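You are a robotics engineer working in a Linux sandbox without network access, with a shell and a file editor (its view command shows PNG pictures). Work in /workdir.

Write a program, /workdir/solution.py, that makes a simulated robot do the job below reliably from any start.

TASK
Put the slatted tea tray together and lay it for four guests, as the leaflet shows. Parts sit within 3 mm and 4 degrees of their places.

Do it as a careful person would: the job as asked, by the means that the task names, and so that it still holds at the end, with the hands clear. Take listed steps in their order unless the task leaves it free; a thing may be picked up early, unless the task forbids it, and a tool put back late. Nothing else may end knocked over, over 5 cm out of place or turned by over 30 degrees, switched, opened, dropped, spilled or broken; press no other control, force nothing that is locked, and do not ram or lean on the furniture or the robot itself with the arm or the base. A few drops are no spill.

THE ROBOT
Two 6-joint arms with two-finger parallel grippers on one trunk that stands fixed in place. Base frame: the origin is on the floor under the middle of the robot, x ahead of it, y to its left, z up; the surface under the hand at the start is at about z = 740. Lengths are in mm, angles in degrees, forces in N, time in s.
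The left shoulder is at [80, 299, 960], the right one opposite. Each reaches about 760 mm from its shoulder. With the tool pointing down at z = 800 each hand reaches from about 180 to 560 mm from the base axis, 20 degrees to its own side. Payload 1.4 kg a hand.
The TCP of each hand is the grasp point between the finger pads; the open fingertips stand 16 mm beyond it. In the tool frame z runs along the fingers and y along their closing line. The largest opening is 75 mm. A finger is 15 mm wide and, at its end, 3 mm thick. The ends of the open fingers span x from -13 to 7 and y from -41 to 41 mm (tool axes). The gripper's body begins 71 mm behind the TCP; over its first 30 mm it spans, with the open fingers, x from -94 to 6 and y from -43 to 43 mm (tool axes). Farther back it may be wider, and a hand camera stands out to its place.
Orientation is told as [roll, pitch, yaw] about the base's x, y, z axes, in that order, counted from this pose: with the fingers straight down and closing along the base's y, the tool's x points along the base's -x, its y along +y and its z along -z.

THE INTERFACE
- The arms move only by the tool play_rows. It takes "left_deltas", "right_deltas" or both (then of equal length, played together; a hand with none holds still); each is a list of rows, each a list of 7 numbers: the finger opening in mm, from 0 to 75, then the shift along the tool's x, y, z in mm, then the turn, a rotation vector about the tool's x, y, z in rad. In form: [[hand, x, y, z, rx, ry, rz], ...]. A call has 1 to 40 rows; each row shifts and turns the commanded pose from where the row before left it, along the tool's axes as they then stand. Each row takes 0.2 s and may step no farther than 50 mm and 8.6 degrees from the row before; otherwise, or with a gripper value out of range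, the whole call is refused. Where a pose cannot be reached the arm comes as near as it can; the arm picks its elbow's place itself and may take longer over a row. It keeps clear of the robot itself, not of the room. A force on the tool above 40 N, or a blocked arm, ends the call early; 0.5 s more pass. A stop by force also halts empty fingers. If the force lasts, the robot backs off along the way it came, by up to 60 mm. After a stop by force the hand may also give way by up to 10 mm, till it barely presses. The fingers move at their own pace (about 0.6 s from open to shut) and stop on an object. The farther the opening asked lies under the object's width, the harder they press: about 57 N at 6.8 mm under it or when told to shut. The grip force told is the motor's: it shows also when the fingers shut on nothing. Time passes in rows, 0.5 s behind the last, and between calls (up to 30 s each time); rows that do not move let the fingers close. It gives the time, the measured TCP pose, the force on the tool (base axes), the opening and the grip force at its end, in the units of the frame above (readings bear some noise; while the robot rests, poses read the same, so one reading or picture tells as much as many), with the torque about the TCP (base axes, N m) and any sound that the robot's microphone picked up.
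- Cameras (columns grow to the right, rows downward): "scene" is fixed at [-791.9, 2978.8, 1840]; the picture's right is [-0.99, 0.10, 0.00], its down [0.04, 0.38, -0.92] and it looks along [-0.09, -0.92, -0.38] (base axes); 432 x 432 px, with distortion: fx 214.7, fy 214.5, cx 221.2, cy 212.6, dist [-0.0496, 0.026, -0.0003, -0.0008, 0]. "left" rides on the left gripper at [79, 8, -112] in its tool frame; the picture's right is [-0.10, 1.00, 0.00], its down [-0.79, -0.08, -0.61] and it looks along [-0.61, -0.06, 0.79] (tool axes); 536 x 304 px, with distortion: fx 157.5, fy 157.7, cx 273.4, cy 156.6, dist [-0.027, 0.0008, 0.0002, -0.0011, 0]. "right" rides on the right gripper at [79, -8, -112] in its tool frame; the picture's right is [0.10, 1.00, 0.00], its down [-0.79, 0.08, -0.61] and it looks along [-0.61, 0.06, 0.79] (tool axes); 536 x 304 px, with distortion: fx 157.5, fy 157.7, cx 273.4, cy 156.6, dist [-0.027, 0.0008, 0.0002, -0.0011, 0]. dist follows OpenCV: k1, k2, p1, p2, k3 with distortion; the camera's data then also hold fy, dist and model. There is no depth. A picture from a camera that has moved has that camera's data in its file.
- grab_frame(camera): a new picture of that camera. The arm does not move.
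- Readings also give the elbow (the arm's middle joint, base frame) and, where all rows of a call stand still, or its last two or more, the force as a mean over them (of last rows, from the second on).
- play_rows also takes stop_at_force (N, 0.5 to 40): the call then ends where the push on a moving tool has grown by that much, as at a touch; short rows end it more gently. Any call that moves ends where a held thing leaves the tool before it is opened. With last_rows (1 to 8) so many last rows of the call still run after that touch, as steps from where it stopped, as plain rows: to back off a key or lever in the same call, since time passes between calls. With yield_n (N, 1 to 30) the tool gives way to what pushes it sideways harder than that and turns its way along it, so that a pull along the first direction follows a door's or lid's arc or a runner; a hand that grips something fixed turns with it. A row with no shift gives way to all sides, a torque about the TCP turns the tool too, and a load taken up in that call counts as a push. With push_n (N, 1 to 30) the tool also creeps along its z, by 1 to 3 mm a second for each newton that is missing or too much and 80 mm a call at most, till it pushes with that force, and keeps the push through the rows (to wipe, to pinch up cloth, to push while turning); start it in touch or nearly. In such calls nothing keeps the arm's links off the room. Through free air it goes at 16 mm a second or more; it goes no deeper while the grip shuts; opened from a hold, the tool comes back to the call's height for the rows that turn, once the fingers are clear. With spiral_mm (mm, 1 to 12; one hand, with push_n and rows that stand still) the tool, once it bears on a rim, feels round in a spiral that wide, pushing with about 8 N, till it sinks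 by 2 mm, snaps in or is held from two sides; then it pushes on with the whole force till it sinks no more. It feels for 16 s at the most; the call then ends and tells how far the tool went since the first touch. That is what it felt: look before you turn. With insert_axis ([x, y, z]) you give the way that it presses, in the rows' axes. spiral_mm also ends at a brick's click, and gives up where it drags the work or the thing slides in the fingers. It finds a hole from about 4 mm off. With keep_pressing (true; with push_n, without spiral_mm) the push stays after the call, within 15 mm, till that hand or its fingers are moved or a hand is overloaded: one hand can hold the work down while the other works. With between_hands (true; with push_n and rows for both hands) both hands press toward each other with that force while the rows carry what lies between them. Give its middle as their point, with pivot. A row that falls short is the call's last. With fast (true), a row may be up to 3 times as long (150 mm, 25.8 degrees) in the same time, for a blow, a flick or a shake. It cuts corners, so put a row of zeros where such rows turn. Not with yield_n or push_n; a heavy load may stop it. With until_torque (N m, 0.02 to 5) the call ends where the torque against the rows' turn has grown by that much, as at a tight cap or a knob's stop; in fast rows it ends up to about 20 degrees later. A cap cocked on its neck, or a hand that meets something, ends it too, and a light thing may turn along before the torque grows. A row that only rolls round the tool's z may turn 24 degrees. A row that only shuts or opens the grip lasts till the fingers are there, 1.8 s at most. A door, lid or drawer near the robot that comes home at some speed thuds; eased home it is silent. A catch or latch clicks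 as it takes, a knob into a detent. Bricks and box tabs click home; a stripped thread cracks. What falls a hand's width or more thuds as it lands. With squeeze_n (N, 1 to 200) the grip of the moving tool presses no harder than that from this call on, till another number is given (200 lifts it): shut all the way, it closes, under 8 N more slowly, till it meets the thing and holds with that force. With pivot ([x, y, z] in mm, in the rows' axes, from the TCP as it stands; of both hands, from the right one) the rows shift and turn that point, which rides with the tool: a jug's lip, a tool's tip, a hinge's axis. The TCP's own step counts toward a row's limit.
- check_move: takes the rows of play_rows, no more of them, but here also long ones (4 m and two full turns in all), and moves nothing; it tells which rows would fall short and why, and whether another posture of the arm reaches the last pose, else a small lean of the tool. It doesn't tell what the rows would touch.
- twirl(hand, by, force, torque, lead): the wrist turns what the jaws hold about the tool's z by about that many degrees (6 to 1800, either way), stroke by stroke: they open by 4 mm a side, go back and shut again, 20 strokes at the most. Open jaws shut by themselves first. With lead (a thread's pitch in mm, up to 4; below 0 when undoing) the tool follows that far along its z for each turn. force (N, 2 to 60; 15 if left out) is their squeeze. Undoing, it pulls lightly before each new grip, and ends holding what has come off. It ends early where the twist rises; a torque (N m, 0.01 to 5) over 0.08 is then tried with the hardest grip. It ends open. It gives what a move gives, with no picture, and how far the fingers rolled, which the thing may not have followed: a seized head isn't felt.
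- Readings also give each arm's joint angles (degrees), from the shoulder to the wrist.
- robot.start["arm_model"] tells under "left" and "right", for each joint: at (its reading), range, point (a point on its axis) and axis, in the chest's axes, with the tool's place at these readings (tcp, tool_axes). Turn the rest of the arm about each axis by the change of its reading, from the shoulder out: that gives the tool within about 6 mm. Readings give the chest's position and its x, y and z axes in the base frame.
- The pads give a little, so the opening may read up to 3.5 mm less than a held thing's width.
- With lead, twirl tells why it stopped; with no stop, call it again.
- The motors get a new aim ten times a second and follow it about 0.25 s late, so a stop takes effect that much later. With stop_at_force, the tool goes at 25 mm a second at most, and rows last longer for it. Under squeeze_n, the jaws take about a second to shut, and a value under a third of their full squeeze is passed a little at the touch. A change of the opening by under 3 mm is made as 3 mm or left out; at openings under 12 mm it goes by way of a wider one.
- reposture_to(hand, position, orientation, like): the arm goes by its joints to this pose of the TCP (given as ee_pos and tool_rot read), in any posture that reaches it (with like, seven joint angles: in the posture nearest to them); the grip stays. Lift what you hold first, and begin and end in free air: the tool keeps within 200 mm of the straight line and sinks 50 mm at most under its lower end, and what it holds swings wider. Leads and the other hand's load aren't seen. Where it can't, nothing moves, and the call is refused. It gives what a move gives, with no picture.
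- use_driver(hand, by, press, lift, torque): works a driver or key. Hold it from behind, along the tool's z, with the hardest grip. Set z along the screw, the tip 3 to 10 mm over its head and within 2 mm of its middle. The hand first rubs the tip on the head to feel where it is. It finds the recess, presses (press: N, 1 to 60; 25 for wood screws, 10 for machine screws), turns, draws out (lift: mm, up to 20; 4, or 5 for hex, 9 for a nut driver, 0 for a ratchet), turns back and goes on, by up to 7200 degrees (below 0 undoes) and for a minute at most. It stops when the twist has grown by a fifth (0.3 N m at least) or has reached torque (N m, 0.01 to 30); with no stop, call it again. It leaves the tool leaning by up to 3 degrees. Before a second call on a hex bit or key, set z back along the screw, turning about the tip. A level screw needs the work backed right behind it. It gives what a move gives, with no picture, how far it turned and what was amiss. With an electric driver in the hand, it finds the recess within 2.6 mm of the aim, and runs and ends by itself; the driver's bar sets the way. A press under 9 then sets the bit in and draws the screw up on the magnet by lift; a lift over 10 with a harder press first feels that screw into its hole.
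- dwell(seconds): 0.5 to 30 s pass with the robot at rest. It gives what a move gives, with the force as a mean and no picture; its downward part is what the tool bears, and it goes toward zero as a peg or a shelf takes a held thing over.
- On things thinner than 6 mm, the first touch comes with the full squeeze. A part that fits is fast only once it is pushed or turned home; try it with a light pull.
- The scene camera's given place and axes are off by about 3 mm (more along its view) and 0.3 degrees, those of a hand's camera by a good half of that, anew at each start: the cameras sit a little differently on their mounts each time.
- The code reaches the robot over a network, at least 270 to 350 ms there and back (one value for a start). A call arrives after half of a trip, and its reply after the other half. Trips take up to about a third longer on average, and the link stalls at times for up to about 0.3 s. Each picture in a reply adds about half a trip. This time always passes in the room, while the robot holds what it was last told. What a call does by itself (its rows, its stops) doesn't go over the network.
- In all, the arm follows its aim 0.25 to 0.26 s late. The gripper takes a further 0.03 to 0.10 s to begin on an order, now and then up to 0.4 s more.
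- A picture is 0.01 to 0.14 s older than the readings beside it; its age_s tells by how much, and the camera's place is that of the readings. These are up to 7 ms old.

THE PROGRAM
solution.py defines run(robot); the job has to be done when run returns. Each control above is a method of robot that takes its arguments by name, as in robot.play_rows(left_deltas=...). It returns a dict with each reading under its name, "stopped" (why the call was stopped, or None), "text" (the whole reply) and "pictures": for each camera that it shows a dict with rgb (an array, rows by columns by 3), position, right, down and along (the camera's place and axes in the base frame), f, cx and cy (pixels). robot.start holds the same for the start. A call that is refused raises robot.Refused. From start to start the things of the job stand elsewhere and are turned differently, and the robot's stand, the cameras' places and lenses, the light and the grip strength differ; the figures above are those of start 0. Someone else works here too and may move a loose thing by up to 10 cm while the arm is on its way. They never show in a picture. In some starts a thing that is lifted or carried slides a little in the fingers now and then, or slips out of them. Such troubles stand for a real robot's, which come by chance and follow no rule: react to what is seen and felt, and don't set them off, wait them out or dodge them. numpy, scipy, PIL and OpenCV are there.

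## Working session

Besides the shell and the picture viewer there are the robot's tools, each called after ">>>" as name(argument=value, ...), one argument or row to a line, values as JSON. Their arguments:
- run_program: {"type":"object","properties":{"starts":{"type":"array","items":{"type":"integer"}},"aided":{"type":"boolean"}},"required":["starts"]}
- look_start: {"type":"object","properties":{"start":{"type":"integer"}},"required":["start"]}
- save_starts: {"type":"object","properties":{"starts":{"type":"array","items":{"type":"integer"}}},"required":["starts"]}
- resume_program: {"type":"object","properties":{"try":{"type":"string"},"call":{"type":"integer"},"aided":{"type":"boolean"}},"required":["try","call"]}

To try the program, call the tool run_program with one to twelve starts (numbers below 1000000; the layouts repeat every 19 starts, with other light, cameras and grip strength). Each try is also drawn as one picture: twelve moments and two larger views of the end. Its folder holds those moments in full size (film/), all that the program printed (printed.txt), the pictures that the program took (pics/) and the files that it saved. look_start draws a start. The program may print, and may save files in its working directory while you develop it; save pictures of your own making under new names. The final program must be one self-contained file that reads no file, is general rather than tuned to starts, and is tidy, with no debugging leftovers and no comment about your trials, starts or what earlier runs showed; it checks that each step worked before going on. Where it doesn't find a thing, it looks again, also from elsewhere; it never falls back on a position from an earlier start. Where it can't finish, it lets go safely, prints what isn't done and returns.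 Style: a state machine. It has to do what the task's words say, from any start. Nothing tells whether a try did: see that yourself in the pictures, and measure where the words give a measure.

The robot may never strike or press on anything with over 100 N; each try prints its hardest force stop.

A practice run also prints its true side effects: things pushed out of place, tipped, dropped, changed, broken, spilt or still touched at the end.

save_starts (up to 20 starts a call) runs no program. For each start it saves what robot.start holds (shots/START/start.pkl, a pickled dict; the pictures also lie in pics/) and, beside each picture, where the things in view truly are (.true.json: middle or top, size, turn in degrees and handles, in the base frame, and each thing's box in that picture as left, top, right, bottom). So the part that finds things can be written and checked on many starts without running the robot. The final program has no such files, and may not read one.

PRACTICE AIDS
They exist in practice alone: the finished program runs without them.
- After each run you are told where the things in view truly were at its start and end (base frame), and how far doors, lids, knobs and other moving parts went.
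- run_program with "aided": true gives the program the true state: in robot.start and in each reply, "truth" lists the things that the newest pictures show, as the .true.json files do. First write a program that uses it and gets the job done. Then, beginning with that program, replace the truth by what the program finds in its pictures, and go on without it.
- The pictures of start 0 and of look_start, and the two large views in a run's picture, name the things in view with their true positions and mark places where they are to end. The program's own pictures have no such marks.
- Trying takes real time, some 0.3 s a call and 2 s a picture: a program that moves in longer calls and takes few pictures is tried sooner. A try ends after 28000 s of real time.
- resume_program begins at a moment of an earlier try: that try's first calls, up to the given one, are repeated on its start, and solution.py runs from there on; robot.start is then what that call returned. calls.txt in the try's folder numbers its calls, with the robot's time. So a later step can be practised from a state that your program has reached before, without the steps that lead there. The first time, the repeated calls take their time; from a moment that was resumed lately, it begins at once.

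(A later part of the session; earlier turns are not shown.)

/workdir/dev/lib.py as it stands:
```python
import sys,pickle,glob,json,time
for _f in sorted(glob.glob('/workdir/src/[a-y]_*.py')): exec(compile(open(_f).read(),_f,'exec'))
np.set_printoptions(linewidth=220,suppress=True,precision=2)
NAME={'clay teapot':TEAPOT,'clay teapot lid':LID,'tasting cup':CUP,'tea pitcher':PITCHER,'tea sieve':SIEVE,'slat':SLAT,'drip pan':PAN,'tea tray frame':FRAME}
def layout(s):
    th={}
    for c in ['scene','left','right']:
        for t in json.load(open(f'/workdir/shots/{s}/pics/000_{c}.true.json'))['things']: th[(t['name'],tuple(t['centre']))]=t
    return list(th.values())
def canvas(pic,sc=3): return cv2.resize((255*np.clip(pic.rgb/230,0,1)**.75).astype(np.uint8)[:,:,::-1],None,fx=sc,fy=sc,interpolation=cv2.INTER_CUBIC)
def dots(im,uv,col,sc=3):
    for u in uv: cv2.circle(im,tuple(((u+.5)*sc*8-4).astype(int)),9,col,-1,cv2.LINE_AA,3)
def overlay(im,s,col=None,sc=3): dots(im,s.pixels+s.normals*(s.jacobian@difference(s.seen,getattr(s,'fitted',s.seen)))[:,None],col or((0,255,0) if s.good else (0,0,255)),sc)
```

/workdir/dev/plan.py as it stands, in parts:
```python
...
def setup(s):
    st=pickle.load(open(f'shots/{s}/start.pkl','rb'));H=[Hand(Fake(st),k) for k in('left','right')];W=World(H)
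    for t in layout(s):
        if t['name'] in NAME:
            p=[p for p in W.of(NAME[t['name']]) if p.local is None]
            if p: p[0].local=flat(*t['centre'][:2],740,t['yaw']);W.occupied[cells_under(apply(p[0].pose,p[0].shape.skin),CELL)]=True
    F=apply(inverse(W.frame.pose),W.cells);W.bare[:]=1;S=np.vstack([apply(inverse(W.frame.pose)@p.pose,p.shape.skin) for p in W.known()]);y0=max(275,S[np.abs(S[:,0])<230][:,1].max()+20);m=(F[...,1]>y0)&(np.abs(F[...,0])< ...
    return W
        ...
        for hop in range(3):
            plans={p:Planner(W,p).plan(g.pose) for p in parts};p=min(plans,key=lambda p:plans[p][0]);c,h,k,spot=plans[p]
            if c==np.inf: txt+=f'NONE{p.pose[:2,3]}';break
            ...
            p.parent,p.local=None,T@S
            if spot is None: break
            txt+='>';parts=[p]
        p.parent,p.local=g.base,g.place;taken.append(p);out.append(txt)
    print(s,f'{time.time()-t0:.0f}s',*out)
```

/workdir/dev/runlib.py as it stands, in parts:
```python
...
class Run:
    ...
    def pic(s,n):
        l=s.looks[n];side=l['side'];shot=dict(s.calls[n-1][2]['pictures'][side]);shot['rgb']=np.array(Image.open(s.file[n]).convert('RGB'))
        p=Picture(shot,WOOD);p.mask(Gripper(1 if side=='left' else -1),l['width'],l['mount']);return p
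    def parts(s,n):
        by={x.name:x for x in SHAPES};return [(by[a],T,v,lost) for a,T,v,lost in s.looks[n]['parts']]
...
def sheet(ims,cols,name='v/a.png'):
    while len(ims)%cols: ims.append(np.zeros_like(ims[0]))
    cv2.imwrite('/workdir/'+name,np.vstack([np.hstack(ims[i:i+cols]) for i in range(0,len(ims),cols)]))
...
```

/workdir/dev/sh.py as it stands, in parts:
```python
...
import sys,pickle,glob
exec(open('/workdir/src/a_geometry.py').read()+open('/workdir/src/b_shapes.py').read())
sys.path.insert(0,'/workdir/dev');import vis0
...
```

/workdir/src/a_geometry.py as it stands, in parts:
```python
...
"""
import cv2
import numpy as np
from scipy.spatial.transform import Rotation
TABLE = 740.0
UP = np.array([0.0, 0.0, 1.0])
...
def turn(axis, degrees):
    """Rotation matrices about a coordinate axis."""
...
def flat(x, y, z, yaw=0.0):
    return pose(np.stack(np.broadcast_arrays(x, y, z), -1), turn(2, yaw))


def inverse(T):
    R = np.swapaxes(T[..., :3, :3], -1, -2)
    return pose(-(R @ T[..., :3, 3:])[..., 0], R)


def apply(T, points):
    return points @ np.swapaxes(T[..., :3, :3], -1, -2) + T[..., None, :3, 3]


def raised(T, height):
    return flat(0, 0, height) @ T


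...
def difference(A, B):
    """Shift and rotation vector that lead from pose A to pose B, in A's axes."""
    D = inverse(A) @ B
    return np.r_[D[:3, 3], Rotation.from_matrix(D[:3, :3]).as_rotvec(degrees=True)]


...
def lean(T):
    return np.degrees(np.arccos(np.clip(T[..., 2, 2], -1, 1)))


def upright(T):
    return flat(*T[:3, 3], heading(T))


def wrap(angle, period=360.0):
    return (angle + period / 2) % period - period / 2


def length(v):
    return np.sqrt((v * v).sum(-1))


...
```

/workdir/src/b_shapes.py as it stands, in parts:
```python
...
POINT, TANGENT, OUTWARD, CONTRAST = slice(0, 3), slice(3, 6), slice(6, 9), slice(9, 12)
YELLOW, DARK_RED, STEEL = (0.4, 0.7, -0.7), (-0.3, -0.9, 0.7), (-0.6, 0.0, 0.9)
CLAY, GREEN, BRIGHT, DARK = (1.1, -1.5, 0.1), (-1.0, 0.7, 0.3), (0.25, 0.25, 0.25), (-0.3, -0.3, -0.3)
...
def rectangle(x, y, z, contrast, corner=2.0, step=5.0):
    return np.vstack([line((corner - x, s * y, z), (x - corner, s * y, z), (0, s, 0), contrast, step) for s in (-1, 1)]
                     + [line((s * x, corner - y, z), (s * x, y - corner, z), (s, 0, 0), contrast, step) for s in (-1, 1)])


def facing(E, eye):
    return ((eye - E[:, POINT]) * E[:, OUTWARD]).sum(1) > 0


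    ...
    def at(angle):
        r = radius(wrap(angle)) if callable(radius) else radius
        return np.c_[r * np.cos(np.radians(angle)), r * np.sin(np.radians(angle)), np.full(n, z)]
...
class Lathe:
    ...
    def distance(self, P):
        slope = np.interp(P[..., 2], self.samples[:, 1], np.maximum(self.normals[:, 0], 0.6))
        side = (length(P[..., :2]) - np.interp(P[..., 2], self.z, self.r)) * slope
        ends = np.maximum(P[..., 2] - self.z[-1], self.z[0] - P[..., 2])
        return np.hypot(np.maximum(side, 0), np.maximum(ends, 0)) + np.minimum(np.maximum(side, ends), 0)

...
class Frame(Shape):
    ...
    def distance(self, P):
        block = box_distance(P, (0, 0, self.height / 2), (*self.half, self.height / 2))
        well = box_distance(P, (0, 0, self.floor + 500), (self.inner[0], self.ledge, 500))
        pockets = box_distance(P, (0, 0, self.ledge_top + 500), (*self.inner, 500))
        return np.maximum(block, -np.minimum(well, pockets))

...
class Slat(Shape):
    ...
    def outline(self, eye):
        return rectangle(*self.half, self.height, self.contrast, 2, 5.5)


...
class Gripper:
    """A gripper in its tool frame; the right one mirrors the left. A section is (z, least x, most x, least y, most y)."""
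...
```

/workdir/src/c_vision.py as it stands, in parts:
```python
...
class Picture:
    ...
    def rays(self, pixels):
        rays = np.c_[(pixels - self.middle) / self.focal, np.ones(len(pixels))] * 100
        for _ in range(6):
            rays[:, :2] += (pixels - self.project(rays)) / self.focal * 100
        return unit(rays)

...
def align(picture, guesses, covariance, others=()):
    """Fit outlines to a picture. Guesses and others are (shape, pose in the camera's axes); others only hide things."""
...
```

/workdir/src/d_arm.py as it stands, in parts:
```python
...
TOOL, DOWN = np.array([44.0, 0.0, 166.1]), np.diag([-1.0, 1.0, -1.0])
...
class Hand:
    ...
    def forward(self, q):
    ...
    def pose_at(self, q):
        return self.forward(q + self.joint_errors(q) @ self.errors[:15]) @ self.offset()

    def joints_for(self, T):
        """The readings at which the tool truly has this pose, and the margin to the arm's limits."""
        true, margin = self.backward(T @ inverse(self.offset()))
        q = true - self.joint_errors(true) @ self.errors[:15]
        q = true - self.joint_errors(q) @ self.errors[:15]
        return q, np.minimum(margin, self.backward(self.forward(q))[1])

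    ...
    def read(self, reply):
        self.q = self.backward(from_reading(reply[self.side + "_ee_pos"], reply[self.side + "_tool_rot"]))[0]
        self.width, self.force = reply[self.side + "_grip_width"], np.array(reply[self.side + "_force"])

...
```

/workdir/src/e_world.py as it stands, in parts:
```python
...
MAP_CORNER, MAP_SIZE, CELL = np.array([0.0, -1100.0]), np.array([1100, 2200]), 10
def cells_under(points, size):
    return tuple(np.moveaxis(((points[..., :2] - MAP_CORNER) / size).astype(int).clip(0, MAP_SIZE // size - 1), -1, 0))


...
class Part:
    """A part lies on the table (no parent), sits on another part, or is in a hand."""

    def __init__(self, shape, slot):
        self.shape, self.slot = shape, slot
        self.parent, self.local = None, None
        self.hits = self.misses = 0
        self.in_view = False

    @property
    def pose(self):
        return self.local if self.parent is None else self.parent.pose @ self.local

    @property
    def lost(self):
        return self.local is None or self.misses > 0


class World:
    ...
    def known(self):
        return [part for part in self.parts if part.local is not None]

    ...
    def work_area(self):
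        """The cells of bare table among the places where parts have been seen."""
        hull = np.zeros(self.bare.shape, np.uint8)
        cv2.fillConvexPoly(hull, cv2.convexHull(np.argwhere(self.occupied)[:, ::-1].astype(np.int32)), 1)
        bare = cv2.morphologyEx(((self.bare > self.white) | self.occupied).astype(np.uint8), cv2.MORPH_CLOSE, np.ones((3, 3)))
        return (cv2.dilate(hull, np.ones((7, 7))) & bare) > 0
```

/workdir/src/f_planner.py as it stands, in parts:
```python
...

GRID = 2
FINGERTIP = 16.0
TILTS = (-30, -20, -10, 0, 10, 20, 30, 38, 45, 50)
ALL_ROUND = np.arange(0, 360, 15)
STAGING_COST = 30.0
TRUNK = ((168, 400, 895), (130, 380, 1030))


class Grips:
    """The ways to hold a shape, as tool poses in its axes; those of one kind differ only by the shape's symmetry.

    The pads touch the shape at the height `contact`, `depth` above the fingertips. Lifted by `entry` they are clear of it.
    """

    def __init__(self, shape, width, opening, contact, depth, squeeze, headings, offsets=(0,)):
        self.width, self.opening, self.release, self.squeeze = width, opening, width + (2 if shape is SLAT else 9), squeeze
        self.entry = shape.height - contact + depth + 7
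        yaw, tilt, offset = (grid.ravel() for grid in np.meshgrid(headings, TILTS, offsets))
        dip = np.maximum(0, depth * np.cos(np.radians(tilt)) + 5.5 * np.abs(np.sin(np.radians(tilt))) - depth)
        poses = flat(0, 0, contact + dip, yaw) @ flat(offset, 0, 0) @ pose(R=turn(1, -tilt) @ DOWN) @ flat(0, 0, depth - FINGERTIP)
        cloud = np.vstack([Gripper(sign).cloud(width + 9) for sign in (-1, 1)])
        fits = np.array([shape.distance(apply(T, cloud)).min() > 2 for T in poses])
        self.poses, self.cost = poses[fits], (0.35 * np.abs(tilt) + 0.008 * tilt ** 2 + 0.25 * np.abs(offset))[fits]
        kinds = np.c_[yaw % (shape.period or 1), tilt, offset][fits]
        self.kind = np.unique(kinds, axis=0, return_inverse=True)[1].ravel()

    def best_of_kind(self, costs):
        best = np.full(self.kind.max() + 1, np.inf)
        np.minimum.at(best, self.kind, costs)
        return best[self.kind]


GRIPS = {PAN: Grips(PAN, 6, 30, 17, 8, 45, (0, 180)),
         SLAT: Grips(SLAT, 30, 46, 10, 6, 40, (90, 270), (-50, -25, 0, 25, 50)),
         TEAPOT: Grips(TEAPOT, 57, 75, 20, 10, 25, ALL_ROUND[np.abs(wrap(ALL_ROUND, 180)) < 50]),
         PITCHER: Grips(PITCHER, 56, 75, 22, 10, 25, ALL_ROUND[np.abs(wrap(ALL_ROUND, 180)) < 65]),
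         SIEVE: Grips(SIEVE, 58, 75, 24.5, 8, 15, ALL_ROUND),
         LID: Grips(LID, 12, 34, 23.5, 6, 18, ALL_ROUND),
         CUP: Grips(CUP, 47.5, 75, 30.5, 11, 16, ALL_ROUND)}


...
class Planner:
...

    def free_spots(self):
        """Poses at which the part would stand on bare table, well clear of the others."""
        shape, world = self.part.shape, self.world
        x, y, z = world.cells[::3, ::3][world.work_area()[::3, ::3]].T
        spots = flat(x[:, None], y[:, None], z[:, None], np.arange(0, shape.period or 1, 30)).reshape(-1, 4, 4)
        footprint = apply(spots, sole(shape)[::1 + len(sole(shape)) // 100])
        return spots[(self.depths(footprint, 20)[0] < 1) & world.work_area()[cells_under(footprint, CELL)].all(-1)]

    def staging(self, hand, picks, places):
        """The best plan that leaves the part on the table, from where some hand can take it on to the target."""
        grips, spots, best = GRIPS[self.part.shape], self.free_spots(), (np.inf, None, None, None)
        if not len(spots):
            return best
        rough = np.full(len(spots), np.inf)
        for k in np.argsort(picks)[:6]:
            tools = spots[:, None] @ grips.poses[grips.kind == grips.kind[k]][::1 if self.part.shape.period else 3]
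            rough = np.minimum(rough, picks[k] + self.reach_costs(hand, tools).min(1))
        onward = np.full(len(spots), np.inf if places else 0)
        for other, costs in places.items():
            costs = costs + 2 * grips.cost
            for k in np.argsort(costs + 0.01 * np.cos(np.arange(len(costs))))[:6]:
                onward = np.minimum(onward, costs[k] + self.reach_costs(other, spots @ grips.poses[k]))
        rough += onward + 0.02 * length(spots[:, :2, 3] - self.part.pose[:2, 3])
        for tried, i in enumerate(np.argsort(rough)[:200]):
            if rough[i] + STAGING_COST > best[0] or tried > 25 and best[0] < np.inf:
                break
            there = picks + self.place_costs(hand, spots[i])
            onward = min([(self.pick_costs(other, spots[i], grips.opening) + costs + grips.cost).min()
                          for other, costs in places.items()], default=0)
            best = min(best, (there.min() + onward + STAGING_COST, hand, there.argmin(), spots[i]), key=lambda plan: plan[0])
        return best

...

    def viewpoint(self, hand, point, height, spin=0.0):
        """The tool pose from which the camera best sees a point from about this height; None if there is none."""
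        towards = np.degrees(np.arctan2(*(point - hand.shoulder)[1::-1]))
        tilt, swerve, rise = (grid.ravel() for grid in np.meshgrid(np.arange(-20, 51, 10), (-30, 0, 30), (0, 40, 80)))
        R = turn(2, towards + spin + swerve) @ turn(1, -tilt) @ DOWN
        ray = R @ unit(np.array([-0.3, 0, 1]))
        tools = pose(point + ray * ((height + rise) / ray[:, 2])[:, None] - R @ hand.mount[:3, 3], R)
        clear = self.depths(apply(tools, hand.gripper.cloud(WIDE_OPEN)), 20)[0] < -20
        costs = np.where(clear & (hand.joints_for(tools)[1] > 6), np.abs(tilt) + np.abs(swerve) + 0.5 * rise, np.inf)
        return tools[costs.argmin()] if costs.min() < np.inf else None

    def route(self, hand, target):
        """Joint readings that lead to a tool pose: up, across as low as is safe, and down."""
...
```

View /workdir/v/a.png

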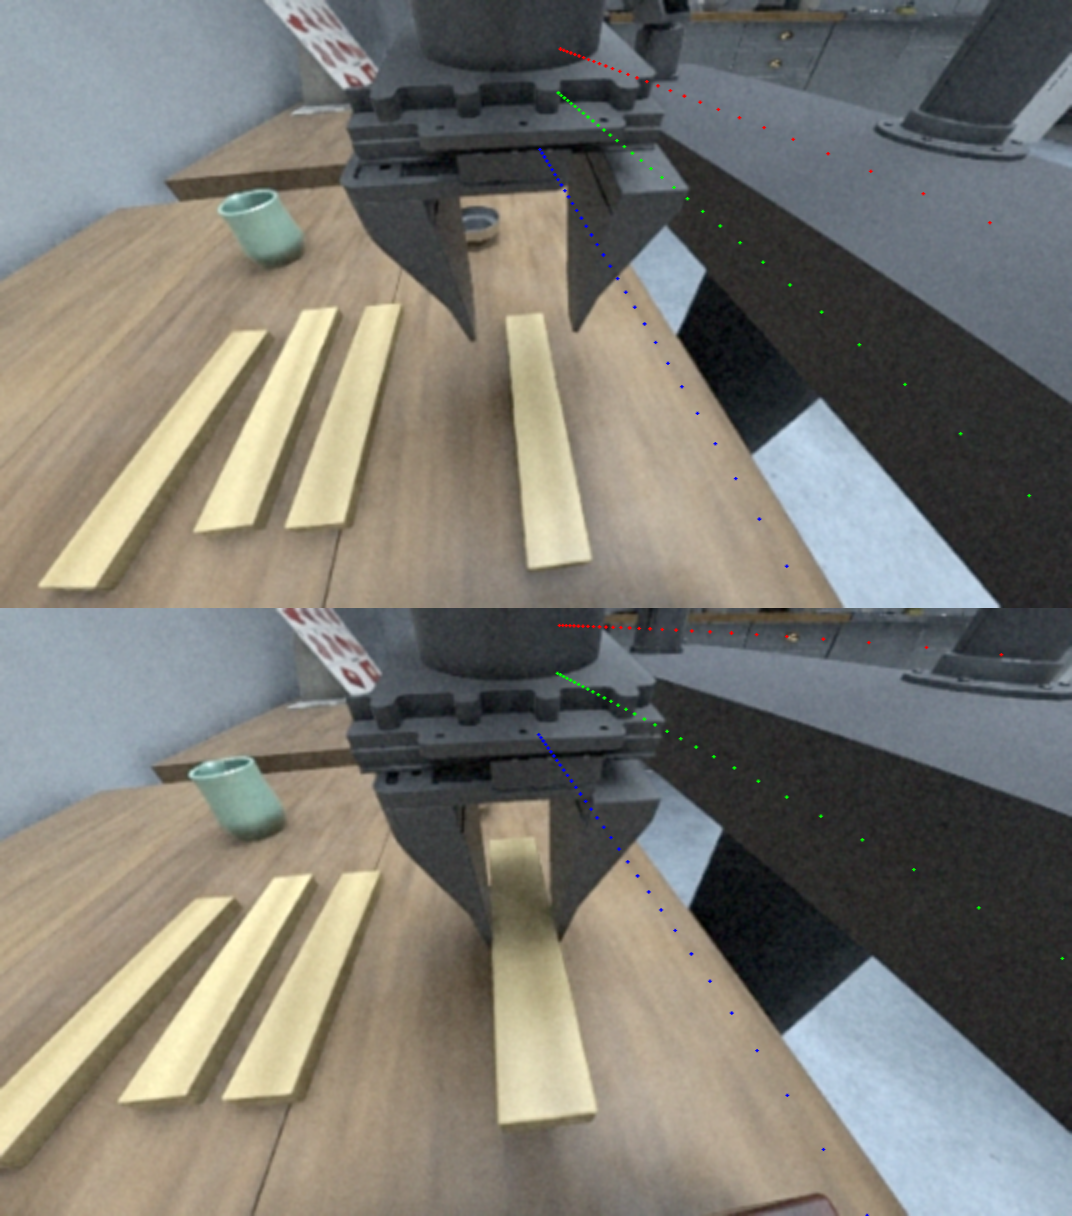

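```bash
cd /workdir && cat > /tmp/l.py <<'E'
import sys;sys.path.insert(0,'/workdir/dev')
from runlib import *
R=Run('011_start1')
for nm,pts in(('top',{189:(1072,402),202:(1072,202)}),('bottom',{189:(1050,608),202:(1072,527)}),('bottom2',{189:(820,380),202:(870,345)})):
    A=[];b=[]
    for n,(u,v) in pts.items():
        c=R.looks[n]['cam'];r=c[:3,:3]@R.pic(n).rays(np.array([[535.5-u/2,303.5-v/2]]))[0];N=np.array([r[2],-r[0]]);A.append(N);b.append(N@c[[0,2],3])
    print(nm,np.linalg.solve(A,b))
ims=[]
for n in(270,274,305,329):
    p=R.pic(n);back=inverse(R.looks[n]['cam']);P=R.parts(n);i=min(range(len(P)),key=lambda i:length((back@P[i][1])[:3,3]-(0,0,135))+1000*(P[i][0] is not SLAT))
    s,=align(p,[(SLAT,back@P[i][1])],np.diag([1.5,1.5,1,1,1,2.])**2,[(a,back@b) for j,(a,b,_,l) in enumerate(P) if j!=i and not l])
    print(n,s.amount,s.support,s.agreement,s.share,difference(back@P[i][1],s.fitted));im=canvas(p,3);overlay(im,s);ims.append(np.ascontiguousarray(im[:,500:1100][::-1,::-1]))
sheet(ims,4)
E
python3 /tmp/l.py
```

```text
top [166.09 862.68]
bottom [ 69.   730.64]
bottom2 [123.91 770.45]
270 37.80758605608154 0.31541081196941884 0.8728406801272388 0.5757575757575758 [-1.15  0.6  -0.08  0.29  0.01  0.69]
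274 39.65156333833703 0.14231282357967365 0.873901545035242 0.6060606060606061 [-1.49 -0.   -1.08  0.1   0.03  0.84]
305 40.51500990081108 0.3697534713388968 0.7651485044862572 0.6363636363636364 [ 0.6  -0.02  0.12 -0.08  0.03  0.05]
329 39.68685760793518 0.4101125227947737 0.7811149858508003 0.6212121212121212 [ 1.39 -0.05  0.12  0.11  0.1  -0.04]
```

View /workdir/v/a.png

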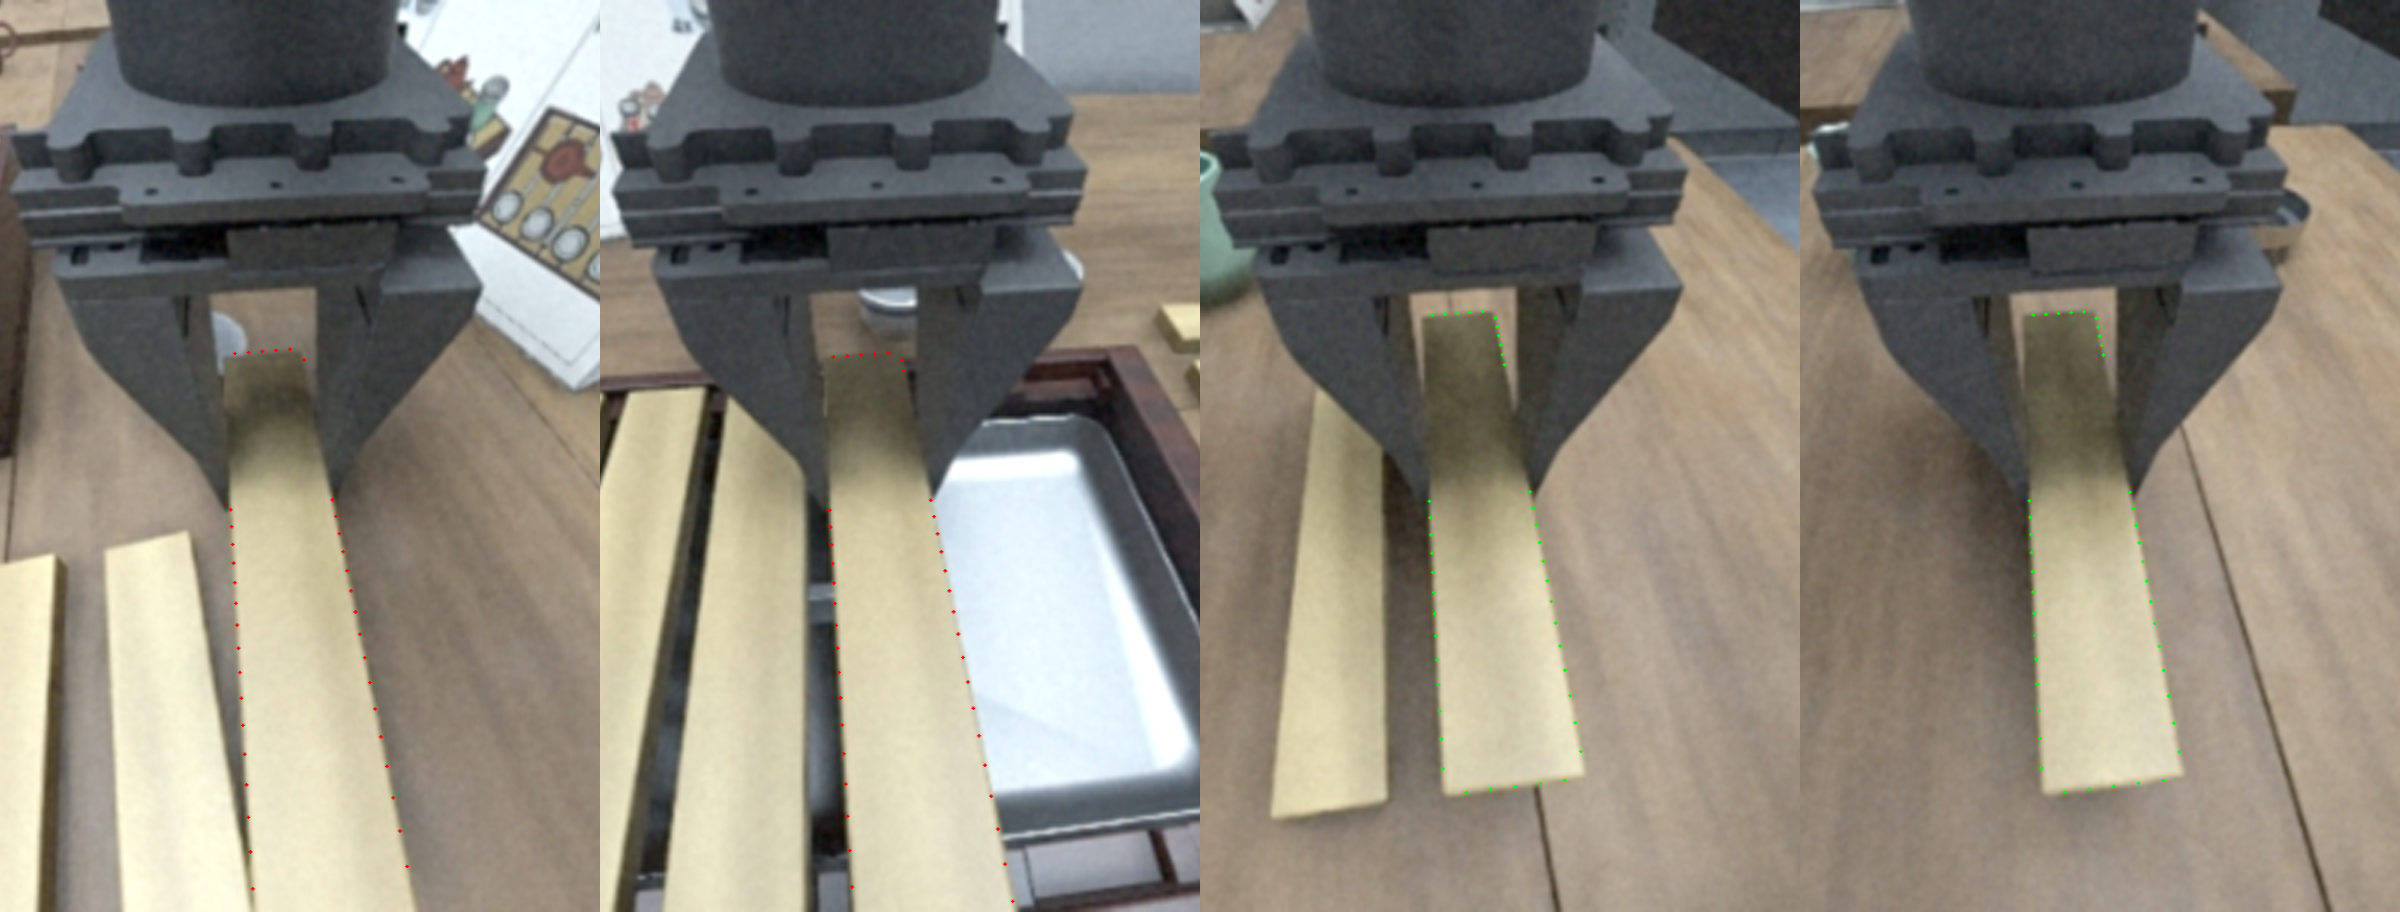

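```bash
cd /workdir && python3 - <<'E'
def sub(f,*pairs):
    s=open(f).read()
    for a,b in pairs:
        assert s.count(a)==1,(f,a,s.count(a))
        s=s.replace(a,b)
    open(f,'w').write(s)
open('dev/sub.py','w').write('''def sub(f,*pairs):
    f='/workdir/'+f;s=open(f).read()
    for a,b in pairs:
        assert s.count(a)==1,(f,a,s.count(a))
        s=s.replace(a,b)
    open(f,'w').write(s)
def between(f,a,b,new):
    f='/workdir/'+f;s=open(f).read();assert s.count(a)==1,(a,s.count(a));i=s.index(a);j=s.index(b,i+1) if b else len(s);open(f,'w').write(s[:i]+new+s[j:])
''')
import sys;sys.path.insert(0,'dev');from sub import *
sub('src/b_shapes.py',
("YELLOW, DARK_RED, STEEL = (0.4, 0.7, -0.7), (-0.3, -0.9, 0.7), (-0.6, 0.0, 0.9)","YELLOW, SHADED_YELLOW, DARK_RED, STEEL = (0.4, 0.7, -0.7), (-0.3, 1.3, -1.15), (-0.3, -0.9, 0.7), (-0.6, 0.0, 0.9)"),
("        return rectangle(*self.half, self.height, self.contrast, 2, 5.5)\n","""        E = rectangle(14.8, 78.7, self.height, self.contrast, 2, 5.5)
        E[~facing(E, eye) & (length(E[:, POINT] - eye) > 0.9 * length(eye)) & (length(eye) < 220), CONTRAST] = SHADED_YELLOW
        return E
"""))
between('src/f_planner.py','GRID = 2','    def free_spots(self):','''GRID = 2
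FINGERTIP = 16.0
TILTS = (-30, -20, -10, 0, 10, 20, 30, 38, 45, 50, 54, 58, 61)
ALL_ROUND = np.arange(0, 360, 15)
STAGING_COST = 30.0
TRUNK = ((160, 400, 885), (120, 380, 1030))
GRIPPER_BODY = np.array([(x, y, -71.0) for x in (-94, 6) for y in (-43, 43)])


class Grips:
    """A family of ways to hold a shape, as tool poses in its axes; those of one kind differ only by its symmetry.

    The pads touch the shape at the height `contact`, `depth` above the fingertips. Lifted by `entry` they are clear of it.
    With a skew (twist, roll, shift) the hand comes in at another pose, and the part gives way as the fingers close.
    """

    def __init__(self, shape, width, opening, contact, depth, squeeze, headings, offsets=(0,), skews=((0, 0, 0),),
                 tilts=TILTS, cost=0.0):
        self.width, self.opening, self.release, self.squeeze = width, opening, width + (2 if shape is SLAT else 9), squeeze
        self.entry, self.least_cost = shape.height - contact + depth + 7, cost
        yaw, tilt, offset, skew = (grid.ravel() for grid in np.meshgrid(headings, tilts, offsets, range(len(skews))))
        twist, roll, shift = np.array(skews, float)[skew].T
        dip = np.maximum(0, depth * np.cos(np.radians(tilt)) + 5.5 * np.abs(np.sin(np.radians(tilt))) - depth)
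        spot = flat(0, 0, contact + dip, yaw) @ flat(offset, 0, 0)
        tool = pose(R=turn(1, -tilt) @ DOWN) @ flat(0, 0, depth - FINGERTIP)
        held, approach = spot @ tool, spot @ flat(0, shift, 0, twist) @ pose(R=turn(0, roll)) @ tool
        closed, wide = (np.vstack([Gripper(sign).cloud(gap) for sign in (-1, 1)]) for gap in (width + 9, opening))
        tips = apply(approach, wide[wide[:, 2] > 10])[..., 2].min(1)
        approach = raised(approach, np.where(roll != 0, 0.3 - tips, 0))

        def clear(T, cloud, lifts):
            points = np.vstack([apply(raised(T, lift), cloud) for lift in lifts])
            return shape.distance(points[points[:, 2] < shape.height + 3]).min(initial=9) > 2

        fits = np.array([clear(a, closed, (0, 12, 24)) and clear(b, wide, (0, 12, 24)) for a, b in zip(held, approach)])
        self.held, self.approach, self.exact = held[fits], approach[fits], (np.abs(tilt) <= 30)[fits] & (cost == 0)
        self.cost = (cost + 0.35 * np.abs(tilt) + 0.008 * tilt ** 2 + 0.2 * np.abs(offset) + 0.2 * np.maximum(offset, 0)
                     + 0.5 * np.abs(twist) + 0.3 * np.abs(shift))[fits]
        kinds = np.c_[yaw % (shape.period or 1), tilt, offset][fits]
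        _, self.samples, self.kind = np.unique(kinds, axis=0, return_index=True, return_inverse=True)

    def best_of_kind(self, costs):
        best = np.full(len(self.samples), np.inf)
        np.minimum.at(best, self.kind, costs)
        return best[self.kind]


def either_way(*angles):
    return sorted({(base + sign * angle) % 360 for base in (0, 180) for sign in (-1, 1) for angle in angles})


# The first family of each shape is the one to set it in its place with; the others only fetch it from an awkward spot.
GRIPS = {
    PAN: [Grips(PAN, 6, 30, 17, 8, 45, (0, 180))],
    SLAT: [Grips(SLAT, 30, 46, 10, 6, 40, (90, 270), (-60, -30, 0, 25, 50)),
           Grips(SLAT, 30, 46, 10, 6, 40, (90, 270), (-45, 0, 45), [(0, r, s * r) for r in (-10, 10) for s in (0, -0.45)],
                 (-20, 0, 20), 25),
           Grips(SLAT, 30, 62, 10, 6, 40, (90, 270), (-62, -30, 0), [(t, 0, 0) for t in (-30, -15, 15, 30)], TILTS[3:11], 20)],
    TEAPOT: [Grips(TEAPOT, 57, 75, 20, 10, 25, either_way(0, 15, 30, 40, 48, 55, 62)),
             Grips(TEAPOT, 7.5, 36, 36, 12, 45, (0, 180), (-46,), [(t, 0, 0) for t in (-20, -10, 0, 10, 20)], TILTS[3:], 20)],
    PITCHER: [Grips(PITCHER, 56, 75, 22, 10, 25, ALL_ROUND[np.abs(wrap(ALL_ROUND, 180)) < 65])],
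    SIEVE: [Grips(SIEVE, 58, 75, 24.5, 8, 15, ALL_ROUND)],
    LID: [Grips(LID, 12, 34, 23.5, 6, 18, ALL_ROUND)],
    CUP: [Grips(CUP, 47.5, 75, 30.5, 11, 16, ALL_ROUND),
          Grips(CUP, 47.5, 75, 30.5, 7, 16, ALL_ROUND, tilts=TILTS[8:], cost=10)]}


def sole(shape):
    """A sparse grid over the shape's footprint."""
    return np.unique(((shape.skin / 8).round() * 8).clip(shape.skin.min(0), shape.skin.max(0)) * (1, 1, 0), axis=0)


def symmetries(shape):
    return flat(0, 0, 0, np.arange(0, 360, shape.period or 10))


class Plan(NamedTuple):
    """How to take a part and, unless it can go straight to its place, the spot on the table to leave it at."""
    cost: float = np.inf
    hand: Hand = None
    grips: Grips = None
    grip: int = 0
    spot: np.ndarray = None


def cheapest(*plans):
    return min(plans, key=lambda plan: plan.cost)


class Planner:
    """Chooses grips and routes over a height map of the table, from which the part in question is left out."""

    def __init__(self, world, part=None):
        self.world, self.part = world, part
        top = np.full(MAP_SIZE // GRID, TABLE, np.float32)
        for x, y, z in TRUNK:
            rows, columns = cells_under(np.array([(x, -y), (x, y)]), GRID)
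            top[:rows[0], columns[0]:columns[1]] = z
        for other in world.known():
            if other is not part and (part is None or other.parent is not part) and not isinstance(other.parent, Hand):
                skin = apply(other.pose, other.shape.skin)
                np.maximum.at(top, cells_under(skin, GRID), skin[:, 2])
        leaflet = cv2.resize(world.leaflet(), top.shape[::-1], interpolation=cv2.INTER_NEAREST) + TABLE
        self.tops = {margin: np.maximum(leaflet, cv2.dilate(top, cv2.getStructuringElement(cv2.MORPH_ELLIPSE, (margin + 1,) * 2)))
                     for margin in (0, 4, 10, 20)}

    def depths(self, points, *margins):
        """How deep the points reach under the things on the table, when these are grown sideways by each margin."""
        cells = cells_under(points, GRID)
        return [(self.tops[margin][cells] - points[..., 2]).max(-1) for margin in margins]

    def reach_costs(self, hand, tools):
        """How near each pose takes the arm to the ends of its joints, or to where the robot guards its trunk."""
        q, margin = hand.joints_for(tools)
        margin = np.minimum(margin, hand.joints_for(raised(tools, GRIPS[self.part.shape][0].entry + 15))[1] + 1)
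        x, y, z = np.moveaxis(apply(hand.forward(q), GRIPPER_BODY), -1, 0)
        margin = np.minimum(margin, np.where((np.abs(y) < 420) & (z < 900), x - 177, np.inf).min(-1))
        return np.where(margin > 3, 0.6 * np.maximum(0, 22 - margin) + 3 * np.maximum(0, 8 - margin), np.inf)

    def costs(self, hand, tools, opening):
        """What speaks against each tool pose: the arm's limits, and things close to the gripper."""
        costs = self.reach_costs(hand, tools)
        near = np.flatnonzero(costs < np.inf)
        cloud = hand.gripper.cloud(opening)
        tips, body = (apply(tools[near], cloud[which]) for which in (cloud[:, 2] > -12, cloud[:, 2] <= -12))
        if self.part.shape is SLAT and opening < GRIPS[SLAT][0].opening:
            tips[..., 2] += 10
        (touch, close, loose), (hit, beside) = self.depths(tips, 0, 4, 10), self.depths(body, 10, 20)
        costs[near] += np.where((touch > 0) | (hit > -4), np.inf,
                                25 * (close > 0) + 6 * (loose > 0) + 2 * np.maximum(0, hit + 12) + 5 * (beside > -10))
        return costs

    def pick_opening(self, grips):
        in_pocket = self.part.shape is SLAT and TABLE + FRAME.ledge_top - 8 < self.part.pose[2, 3] < TABLE + FRAME.height - 3
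        return grips.release + 1 if in_pocket else grips.opening

    def pick_costs(self, hand, grips, at, opening):
        costs = self.costs(hand, at @ grips.approach, opening) + grips.cost
        if grips.least_cost:
            swung = apply(at @ grips.approach @ inverse(grips.held), sole(self.part.shape)) * (1, 1, 0) + at[2, 3] * UP
            costs += 40 * (self.depths(swung, 4)[0] > 3)
        return costs

    def place_costs(self, hand, grips, at):
        """For each grip, the cost of the best way to set the part down at a pose with it."""
        return grips.best_of_kind(self.costs(hand, at @ grips.held, grips.release))

    def plan(self, target, banned=()):
        families, hands, best = GRIPS[self.part.shape], self.world.hands, Plan()
        main = families[0]
        places = {hand: np.where(main.exact, self.place_costs(hand, main, target) + main.cost, np.inf) for hand in hands}
        onward = min((costs + main.cost).min() for costs in places.values())
        for grips in families:
            if grips.least_cost + STAGING_COST * (grips is not main) > best.cost:
                continue
            picks = {hand: self.pick_costs(hand, grips, self.part.resting, self.pick_opening(grips)) for hand in hands}
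            for hand, family, grip in banned:
                picks[hand][grip if family is grips else []] += 60
            for hand in hands if grips is main else ():
                costs = picks[hand] + places[hand]
                best = cheapest(best, Plan(costs.min(), hand, grips, costs.argmin()))
            for hand in hands:
                if picks[hand].min() + STAGING_COST + onward < best.cost:
                    best = cheapest(best, self.staging(hand, grips, picks[hand], places))
        return best

''')
between('src/f_planner.py','    def staging(self','    def viewpoint','''    def staging(self, hand, grips, picks, places):
        """The best plan that leaves the part on the table, from where some hand can take it on to the target."""
        main, spots, best = GRIPS[self.part.shape][0], self.free_spots(), Plan()
        if not len(spots):
            return best
        rough, onward = np.full((2, len(spots)), np.inf)
        for k in np.argsort(picks)[:6]:
            tools = spots[:, None] @ grips.held[grips.kind == grips.kind[k]][::1 if self.part.shape.period else 3]
            rough = np.minimum(rough, picks[k] + self.reach_costs(hand, tools).min(1))
        for other, costs in places.items():
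            costs = costs + main.cost
            for k in np.argsort(costs + 0.01 * np.cos(np.arange(len(costs))))[:6]:
                onward = np.minimum(onward, costs[k] + self.reach_costs(other, spots @ main.held[k]))
        haul = 0.03 * length(spots[:, :2, 3] - self.part.pose[:2, 3])
        rough += onward + haul + STAGING_COST
        for tried, i in enumerate(np.argsort(rough)[:200]):
            if rough[i] >= best.cost or tried > 30 and best.cost < np.inf:
                break
            there = picks + self.place_costs(hand, grips, spots[i])
            rest = min((self.pick_costs(other, main, spots[i], main.opening) + costs).min() for other, costs in places.items())
            best = cheapest(best, Plan(there.min() + rest + haul[i] + STAGING_COST, hand, grips, there.argmin(), spots[i]))
        return best

    def turn_for(self, hand, target, opening):
        """The turn of the held part, among those that look alike, with which it is best set down; None if there is none."""
        turns = symmetries(self.part.shape)
        tools = target @ turns @ inverse(self.part.local)
        costs = self.costs(hand, tools, opening) + 0.02 * np.abs(hand.joints_for(tools)[0][:, 5])
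        return turns[costs.argmin()] if costs.min() < np.inf else None

''')
sub('src/a_geometry.py',("import cv2\n","from typing import NamedTuple\n\nimport cv2\n"))
sub('src/e_world.py',("    @property\n    def lost(self):","""    @property
    def resting(self):
        \"\"\"The pose, upright unless the part clearly leans.\"\"\"
        return upright(self.pose) if lean(self.pose) < 6 else self.pose

    @property
    def lost(self):"""))
between('dev/plan.py',"            plans={p:","            if spot is None: break",'''            plans={p:Planner(W,p).plan(g.pose) for p in parts};p=min(plans,key=lambda p:plans[p][0]);c,h,gr,k,spot=plans[p]
            if c==np.inf: txt+=f'NONE{p.pose[:2,3]}';break
            G=gr.held[k];A=gr.approach[k];f=GRIPS[g.shape].index(gr);txt+=f"{h.side[0]}{'/abc'[f] if f else ''}{np.sign(-G[:3,0][2])*(180-lean(G)):.0f}"+(f"({c:.0f})" if c>15 else '')
            try:
                h.follow=None;h.opening=gr.opening;h.q=Planner(W).route(h,raised(p.pose@A,gr.entry+40))[-1];h.q=h.joints_for(raised(p.pose@A,35))[0];h.opening=gr.width
                p.parent,p.local=h,inverse(G);P=Planner(W,p);T=g.pose if spot is None else spot;S=P.turn_for(h,T,gr.release);way=P.route(h,raised(T@S@G,g.entry+18));h.q=way[-1];top=h.pose_at(way)[:,2,3].max()-740
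                if top>200: txt+=f'^{top:.0f}'
            except Trouble as e: txt+='ROUTE';T=g.pose if spot is None else spot;S=np.eye(4)
            p.parent,p.local=None,T@S
''')
sub('dev/plan.py',("out.append(txt)\n","out.extend([txt] if '(' in txt or 'N' in txt or 'R' in txt else [])\n"))
E
time python3 -c "
import sys;sys.path.insert(0,'dev')
from lib import *
for s,F in GRIPS.items(): print(s.name,[(len(g.held),round((180-lean(g.held)).max())) for g in F])"
(python3 dev/plan.py 0 1 2 3 4 5 6 7 8 9 > /tmp/a.txt & python3 dev/plan.py 10 11 12 13 14 15 16 17 18 > /tmp/b.txt; wait); cat /tmp/a.txt /tmp/b.txt
```

```text
drip pan [(26, 61)]
slat [(128, 61), (72, 20), (192, 54)]
teapot [(176, 61), (96, 61)]
pitcher [(234, 61)]
sieve [(312, 61)]
lid [(312, 61)]
cup [(312, 61), (120, 61)]
0 5s slat5:l-20(54) slat6:l38(77)>l0 pitche:r0(33)>l0 teapot:l30(35) lid:l20(23) cup3:l30(35) cup 4:?
1 4s slat6:r0(37)>l0 pitche:r0(42)>l0 teapot:l38(59)>l0 lid:l30(35)
2 5s slat5:l-20(32) slat6:la0(90)>l0 pitche:l-20(29) teapot:NONE[462. 853.] lid:l38(59)>l0 cup3:l30(35) cup 4:?
3 7s drippa:NONE[644. 195.] slat1:l10(37)ROUTE slat2:r0(49)>l10(17) slat3:r0(44)>l10 slat5:r-20(25)ROUTE slat6:r10(33) teapot:la58(154)>l30(35) lid:l38(91)>l-20(28) cup1:r0(39)>l0 cup2:r20(31) cup3:r38(67)>r10 cup4:r58(102)>l0
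4 5s slat6:la20(84)>l0 pitche:l20(20) teapot:l54(81)>l0 lid:l38(61)>l0 cup4:l30(43)
5 4s slat6:r38(69)>l0 pitche:l20(26) teapot:l30(39) sieve:r0(33)>l0 cup3:l20(20) cup4:l30(35)
6 6s slat6:r45(76)>l0 pitche:r0(33)>l0 teapot:l30(46) cup3:l20(20) cup4:l30(35)
7 4s slat6:l30(64)>l0 pitche:r0(34)>l0 teapot:NONE[458. 823.] lid:l-20(35) cup3:l-20(27) cup 4:?
8 3s slat6:l-10(19) pitche:NONE[670.  72.] teapot:l20(20)
9 9s slat5:l-10(17) slat6:rb50(117)>l0 pitche:r0(36)>l0 teapot:l50(75)>l0 lid:l30(35) cup3:l30(42) cup4:l30(43)
10 5s slat5:l38(63)>l0 slat6:la0(71)>l0 teapot:l38(64)>l0
11 3s pitche:r20(20) teapot:l0(35)>r0 cup 4:?
12 6s slat5:l30(50) slat6:ra0(57)>l0 pitche:l20(20) teapot:l30(58)>l0 sieve:l38(59)>l0 cup 4:?
13 5s slat6:rb38(94)>r0 teapot:l30(35) cup4:r-10(16)
14 6s slat5:l-10(22) slat6:l38(73)>l0 pitche:r0(37)>l0 teapot:l30(50)>l0 lid:l58(91)>l0 cup4:l-20(30)
15 5s slat6:l38(73)>l0 pitche:r0(36)>l0 teapot:l30(35) lid:l45(67)>l0 cup3:l-10(25) cup4:l-20(32)
16 4s slat6:l0(31) teapot:l45(71)>l0 cup4:l30(45)
17 7s slat5:la0(61)>l0 slat6:l50(89)>l0 pitche:r0(37)>l0 teapot:l-30(57) lid:l20(25)
18 11s slat5:la0(59)>l0 slat6:rb50(113)>l0 pitche:l20(20) teapot:la61(137)>l0 sieve:r0(34)>l0 lid:l30(35) cup2:l20(20) cup3:l10(35) cup4:l58(105)>l0
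real	0m1.648s
user	0m1.739s
sys	0m0.056s
```

```bash
cd /workdir && python3 - <<'E'
import sys;sys.path.insert(0,'dev');from sub import *
sub('src/f_planner.py',
("PAN: [Grips(PAN, 6, 30, 17, 8, 45, (0, 180))],","PAN: [Grips(PAN, 6, 30, 17, 8, 45, (0, 180), (-16, 0))],"),
("             Grips(TEAPOT, 7.5,","             Grips(TEAPOT, 42, 58, 52, 7, 30, ALL_ROUND, tilts=TILTS[3:], cost=15),\n             Grips(TEAPOT, 7.5,"),
("self.held, self.approach, self.exact = held[fits], approach[fits], (np.abs(tilt) <= 30)[fits] & (cost == 0)","self.held, self.approach = held[fits], approach[fits]"),
("places = {hand: np.where(main.exact, self.place_costs(hand, main, target) + main.cost, np.inf) for hand in hands}","places = {hand: self.place_costs(hand, main, target) + main.cost + 60 * (lean(main.held) < 149) for hand in hands}"))
sub('src/e_world.py',("cv2.dilate(hull, np.ones((7, 7)))","cv2.dilate(hull, np.ones((11, 11)))"))
sub('dev/plan.py',("W.bare[:]=1;","W.bare[18:]=1;"),("txt+='ROUTE'","txt+='ROUTE'+('c' if p.parent else 'r')"))
E
(python3 dev/plan.py 2 3 4  > /tmp/a.txt & python3 dev/plan.py 7 8 9 18 > /tmp/b.txt; wait); cat /tmp/a.txt /tmp/b.txt
```

```text
2 5s slat5:l-20(32) slat6:la0(90)>l0 pitche:l-20(29) teapot:la54(95)>l0 lid:l38(59)>l0 cup3:l30(35) cup 4:?
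3 8s drippa:l30(48) slat1:l10(37)ROUTEc slat2:r0(49)>l10(17) slat3:r0(44)>l10 slat5:r-20(25)ROUTEc slat6:r10(33) teapot:lb58(153)>l30(35) lid:l38(91)>l-20(28) cup1:r0(39)>l0 cup2:r20(31) cup3:r38(67)>r10 cup4:r58(100)>l0
4 4s slat6:la20(84)>l0 pitche:l20(20) teapot:l54(81)>l0 lid:l38(61)>l0 cup4:l30(43)
7 4s slat6:l30(64)>l0 pitche:r0(34)>l0 teapot:la50(88)>l0 lid:l-20(35) cup3:l-20(27) cup 4:?
8 3s slat6:l-10(19) pitche:NONE[670.  72.] teapot:l20(20)
9 9s slat5:l-10(17) slat6:rb50(117)>l0 pitche:r0(35)>l0 teapot:l50(75)>l0 lid:l30(35) cup3:l30(42) cup4:l30(43)
18 10s slat5:la0(59)>l0 slat6:rb50(113)>l0 pitche:l20(20) teapot:la54(93)>l0 sieve:r0(34)>l0 lid:l30(35) cup2:l20(20) cup3:l10(35) cup4:l58(105)>l0
```

```bash
cd /workdir && cat > /tmp/l.py <<'E'
import sys;sys.path.insert(0,'/workdir/dev')
import re
src=open('/workdir/dev/plan.py').read().replace("from lib import *","from lib import *\nimport inspect,textwrap\nS=open('/workdir/src/f_planner.py').read();S=textwrap.dedent(S[S.index('    def route'):]).replace('raise Trouble','print(lacking.round(),lift.round(),margin.round(),way[[0,-1]].round(),sep=chr(10));raise Trouble');exec(S);Planner.route=route")
sys.argv=['x','3'];exec(src)
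E
python3 /tmp/l.py | cut -c1-250
```

```text
[  1.   0. -34. -31. -31. -32. -33. -34. -34.   0.   0.  -0.   0.   0.   0.  -0.   0.   0.  -0.   0.  -0.   0.   0.  -0.  -0.   0.   0.  -0.  -0.   0.   0.   0.   0.   0.  -0.  -0.  -0.  -0.   0.  -0.  -1.  -2.  -3.
  -4.]
[133. 129.  23.  23.  23.  23.  23.  23.  23.  23.  22.  22.  21.  20.  19.  19.  18.  17.  17.  16.  15.  15.  14.  13.  13.  12.  11.  10.   9.   8.   7.   6.   5.   4.   3.   2.   2.   1.   1.   0.   0.   0.   0.
   0.]
[-13.  -4.  25.  28.  30.  31.  33.  34.  36.  37.  38.  39.  40.  41.  42.  42.  43.  44.  44.  44.  45.  45.  45.  45.  45.  45.  45.  45.  45.  45.  45.  44.  44.  43.  43.  42.  41.  40.  39.  38.  37.  36.  34.
  33.]
[[ 66.  62.  22.  92.  81. -68.]
 [ 21.  51.  64.  55.  86. -23.]]
[  0.  -0.   0.  -5.  -4.  -4.  -3.  -3.  -3.  -2.  -2.  -1.  -1.  -1.  -1.  -0.  -0.  -0.  -0.  -0.   0.  -0.   0.  -0.  -0.   0. -22. -22. -23. -23. -23. -23. -24. -24. -25. -25. -25. -26. -27. -27. -28. -28. -29.
 -30. -30. -31. -32. -33. -34. -35. -36. -37. -38.  -4.  -3.  -3.  -2.  -2.  -1.  -1.   0.   0.   0.  -0.   0.   0.   0.   0.  -0.   0.  -1.  -2.  -4.]
[273. 273. 274. 135. 135. 135. 135. 135. 135. 135. 135. 135. 135. 135. 135. 135. 135. 135. 135. 135. 135. 135. 135. 134. 134. 134.  12.  12.  12.  12.  12.  12.  12.  12.  12.  12.  12.  12.  12.  12.  12.  12.  12.
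  12.  12.  12.  12.  12.  12.  12.  12.  12.  12.  12.  12.  12.  12.  12.  12.  12.  12.  11.  10.   9.   8.   7.   5.   4.   2.   1.   0.   0.   0.]
[-25. -25. -25.   8.   8.   9.   9.   9.  10.  10.  10.  11.  11.  11.  11.  12.  12.  12.  12.  12.  13.  13.  13.  13.  13.  13.  42.  42.  42.  42.  42.  42.  42.  42.  42.  42.  42.  42.  42.  42.  42.  42.  41.
  41.  41.  41.  41.  41.  40.  40.  40.  39.  39.  39.  38.  38.  38.  37.  37.  36.  36.  35.  35.  34.  34.  34.  33.  33.  32.  31.  31.  30.  29.]
[[ 47.  22.  65. 113.  87.   8.]
 [ 49.  51.  72.  59. 110. -85.]]
3 7s drippa:l30(48) slat1:l10(37)ROUTEc slat2:r0(49)>l10(17) slat3:r0(44)>l10 slat5:r-20(25)ROUTEc slat6:r10(33) teapot:lb58(153)>l30(35) lid:l38(91)>l-20(28) cup1:r0(39)>l0 cup2:r20(31) cup3:r38(67)>r10 cup4:r58(100)>l0
```

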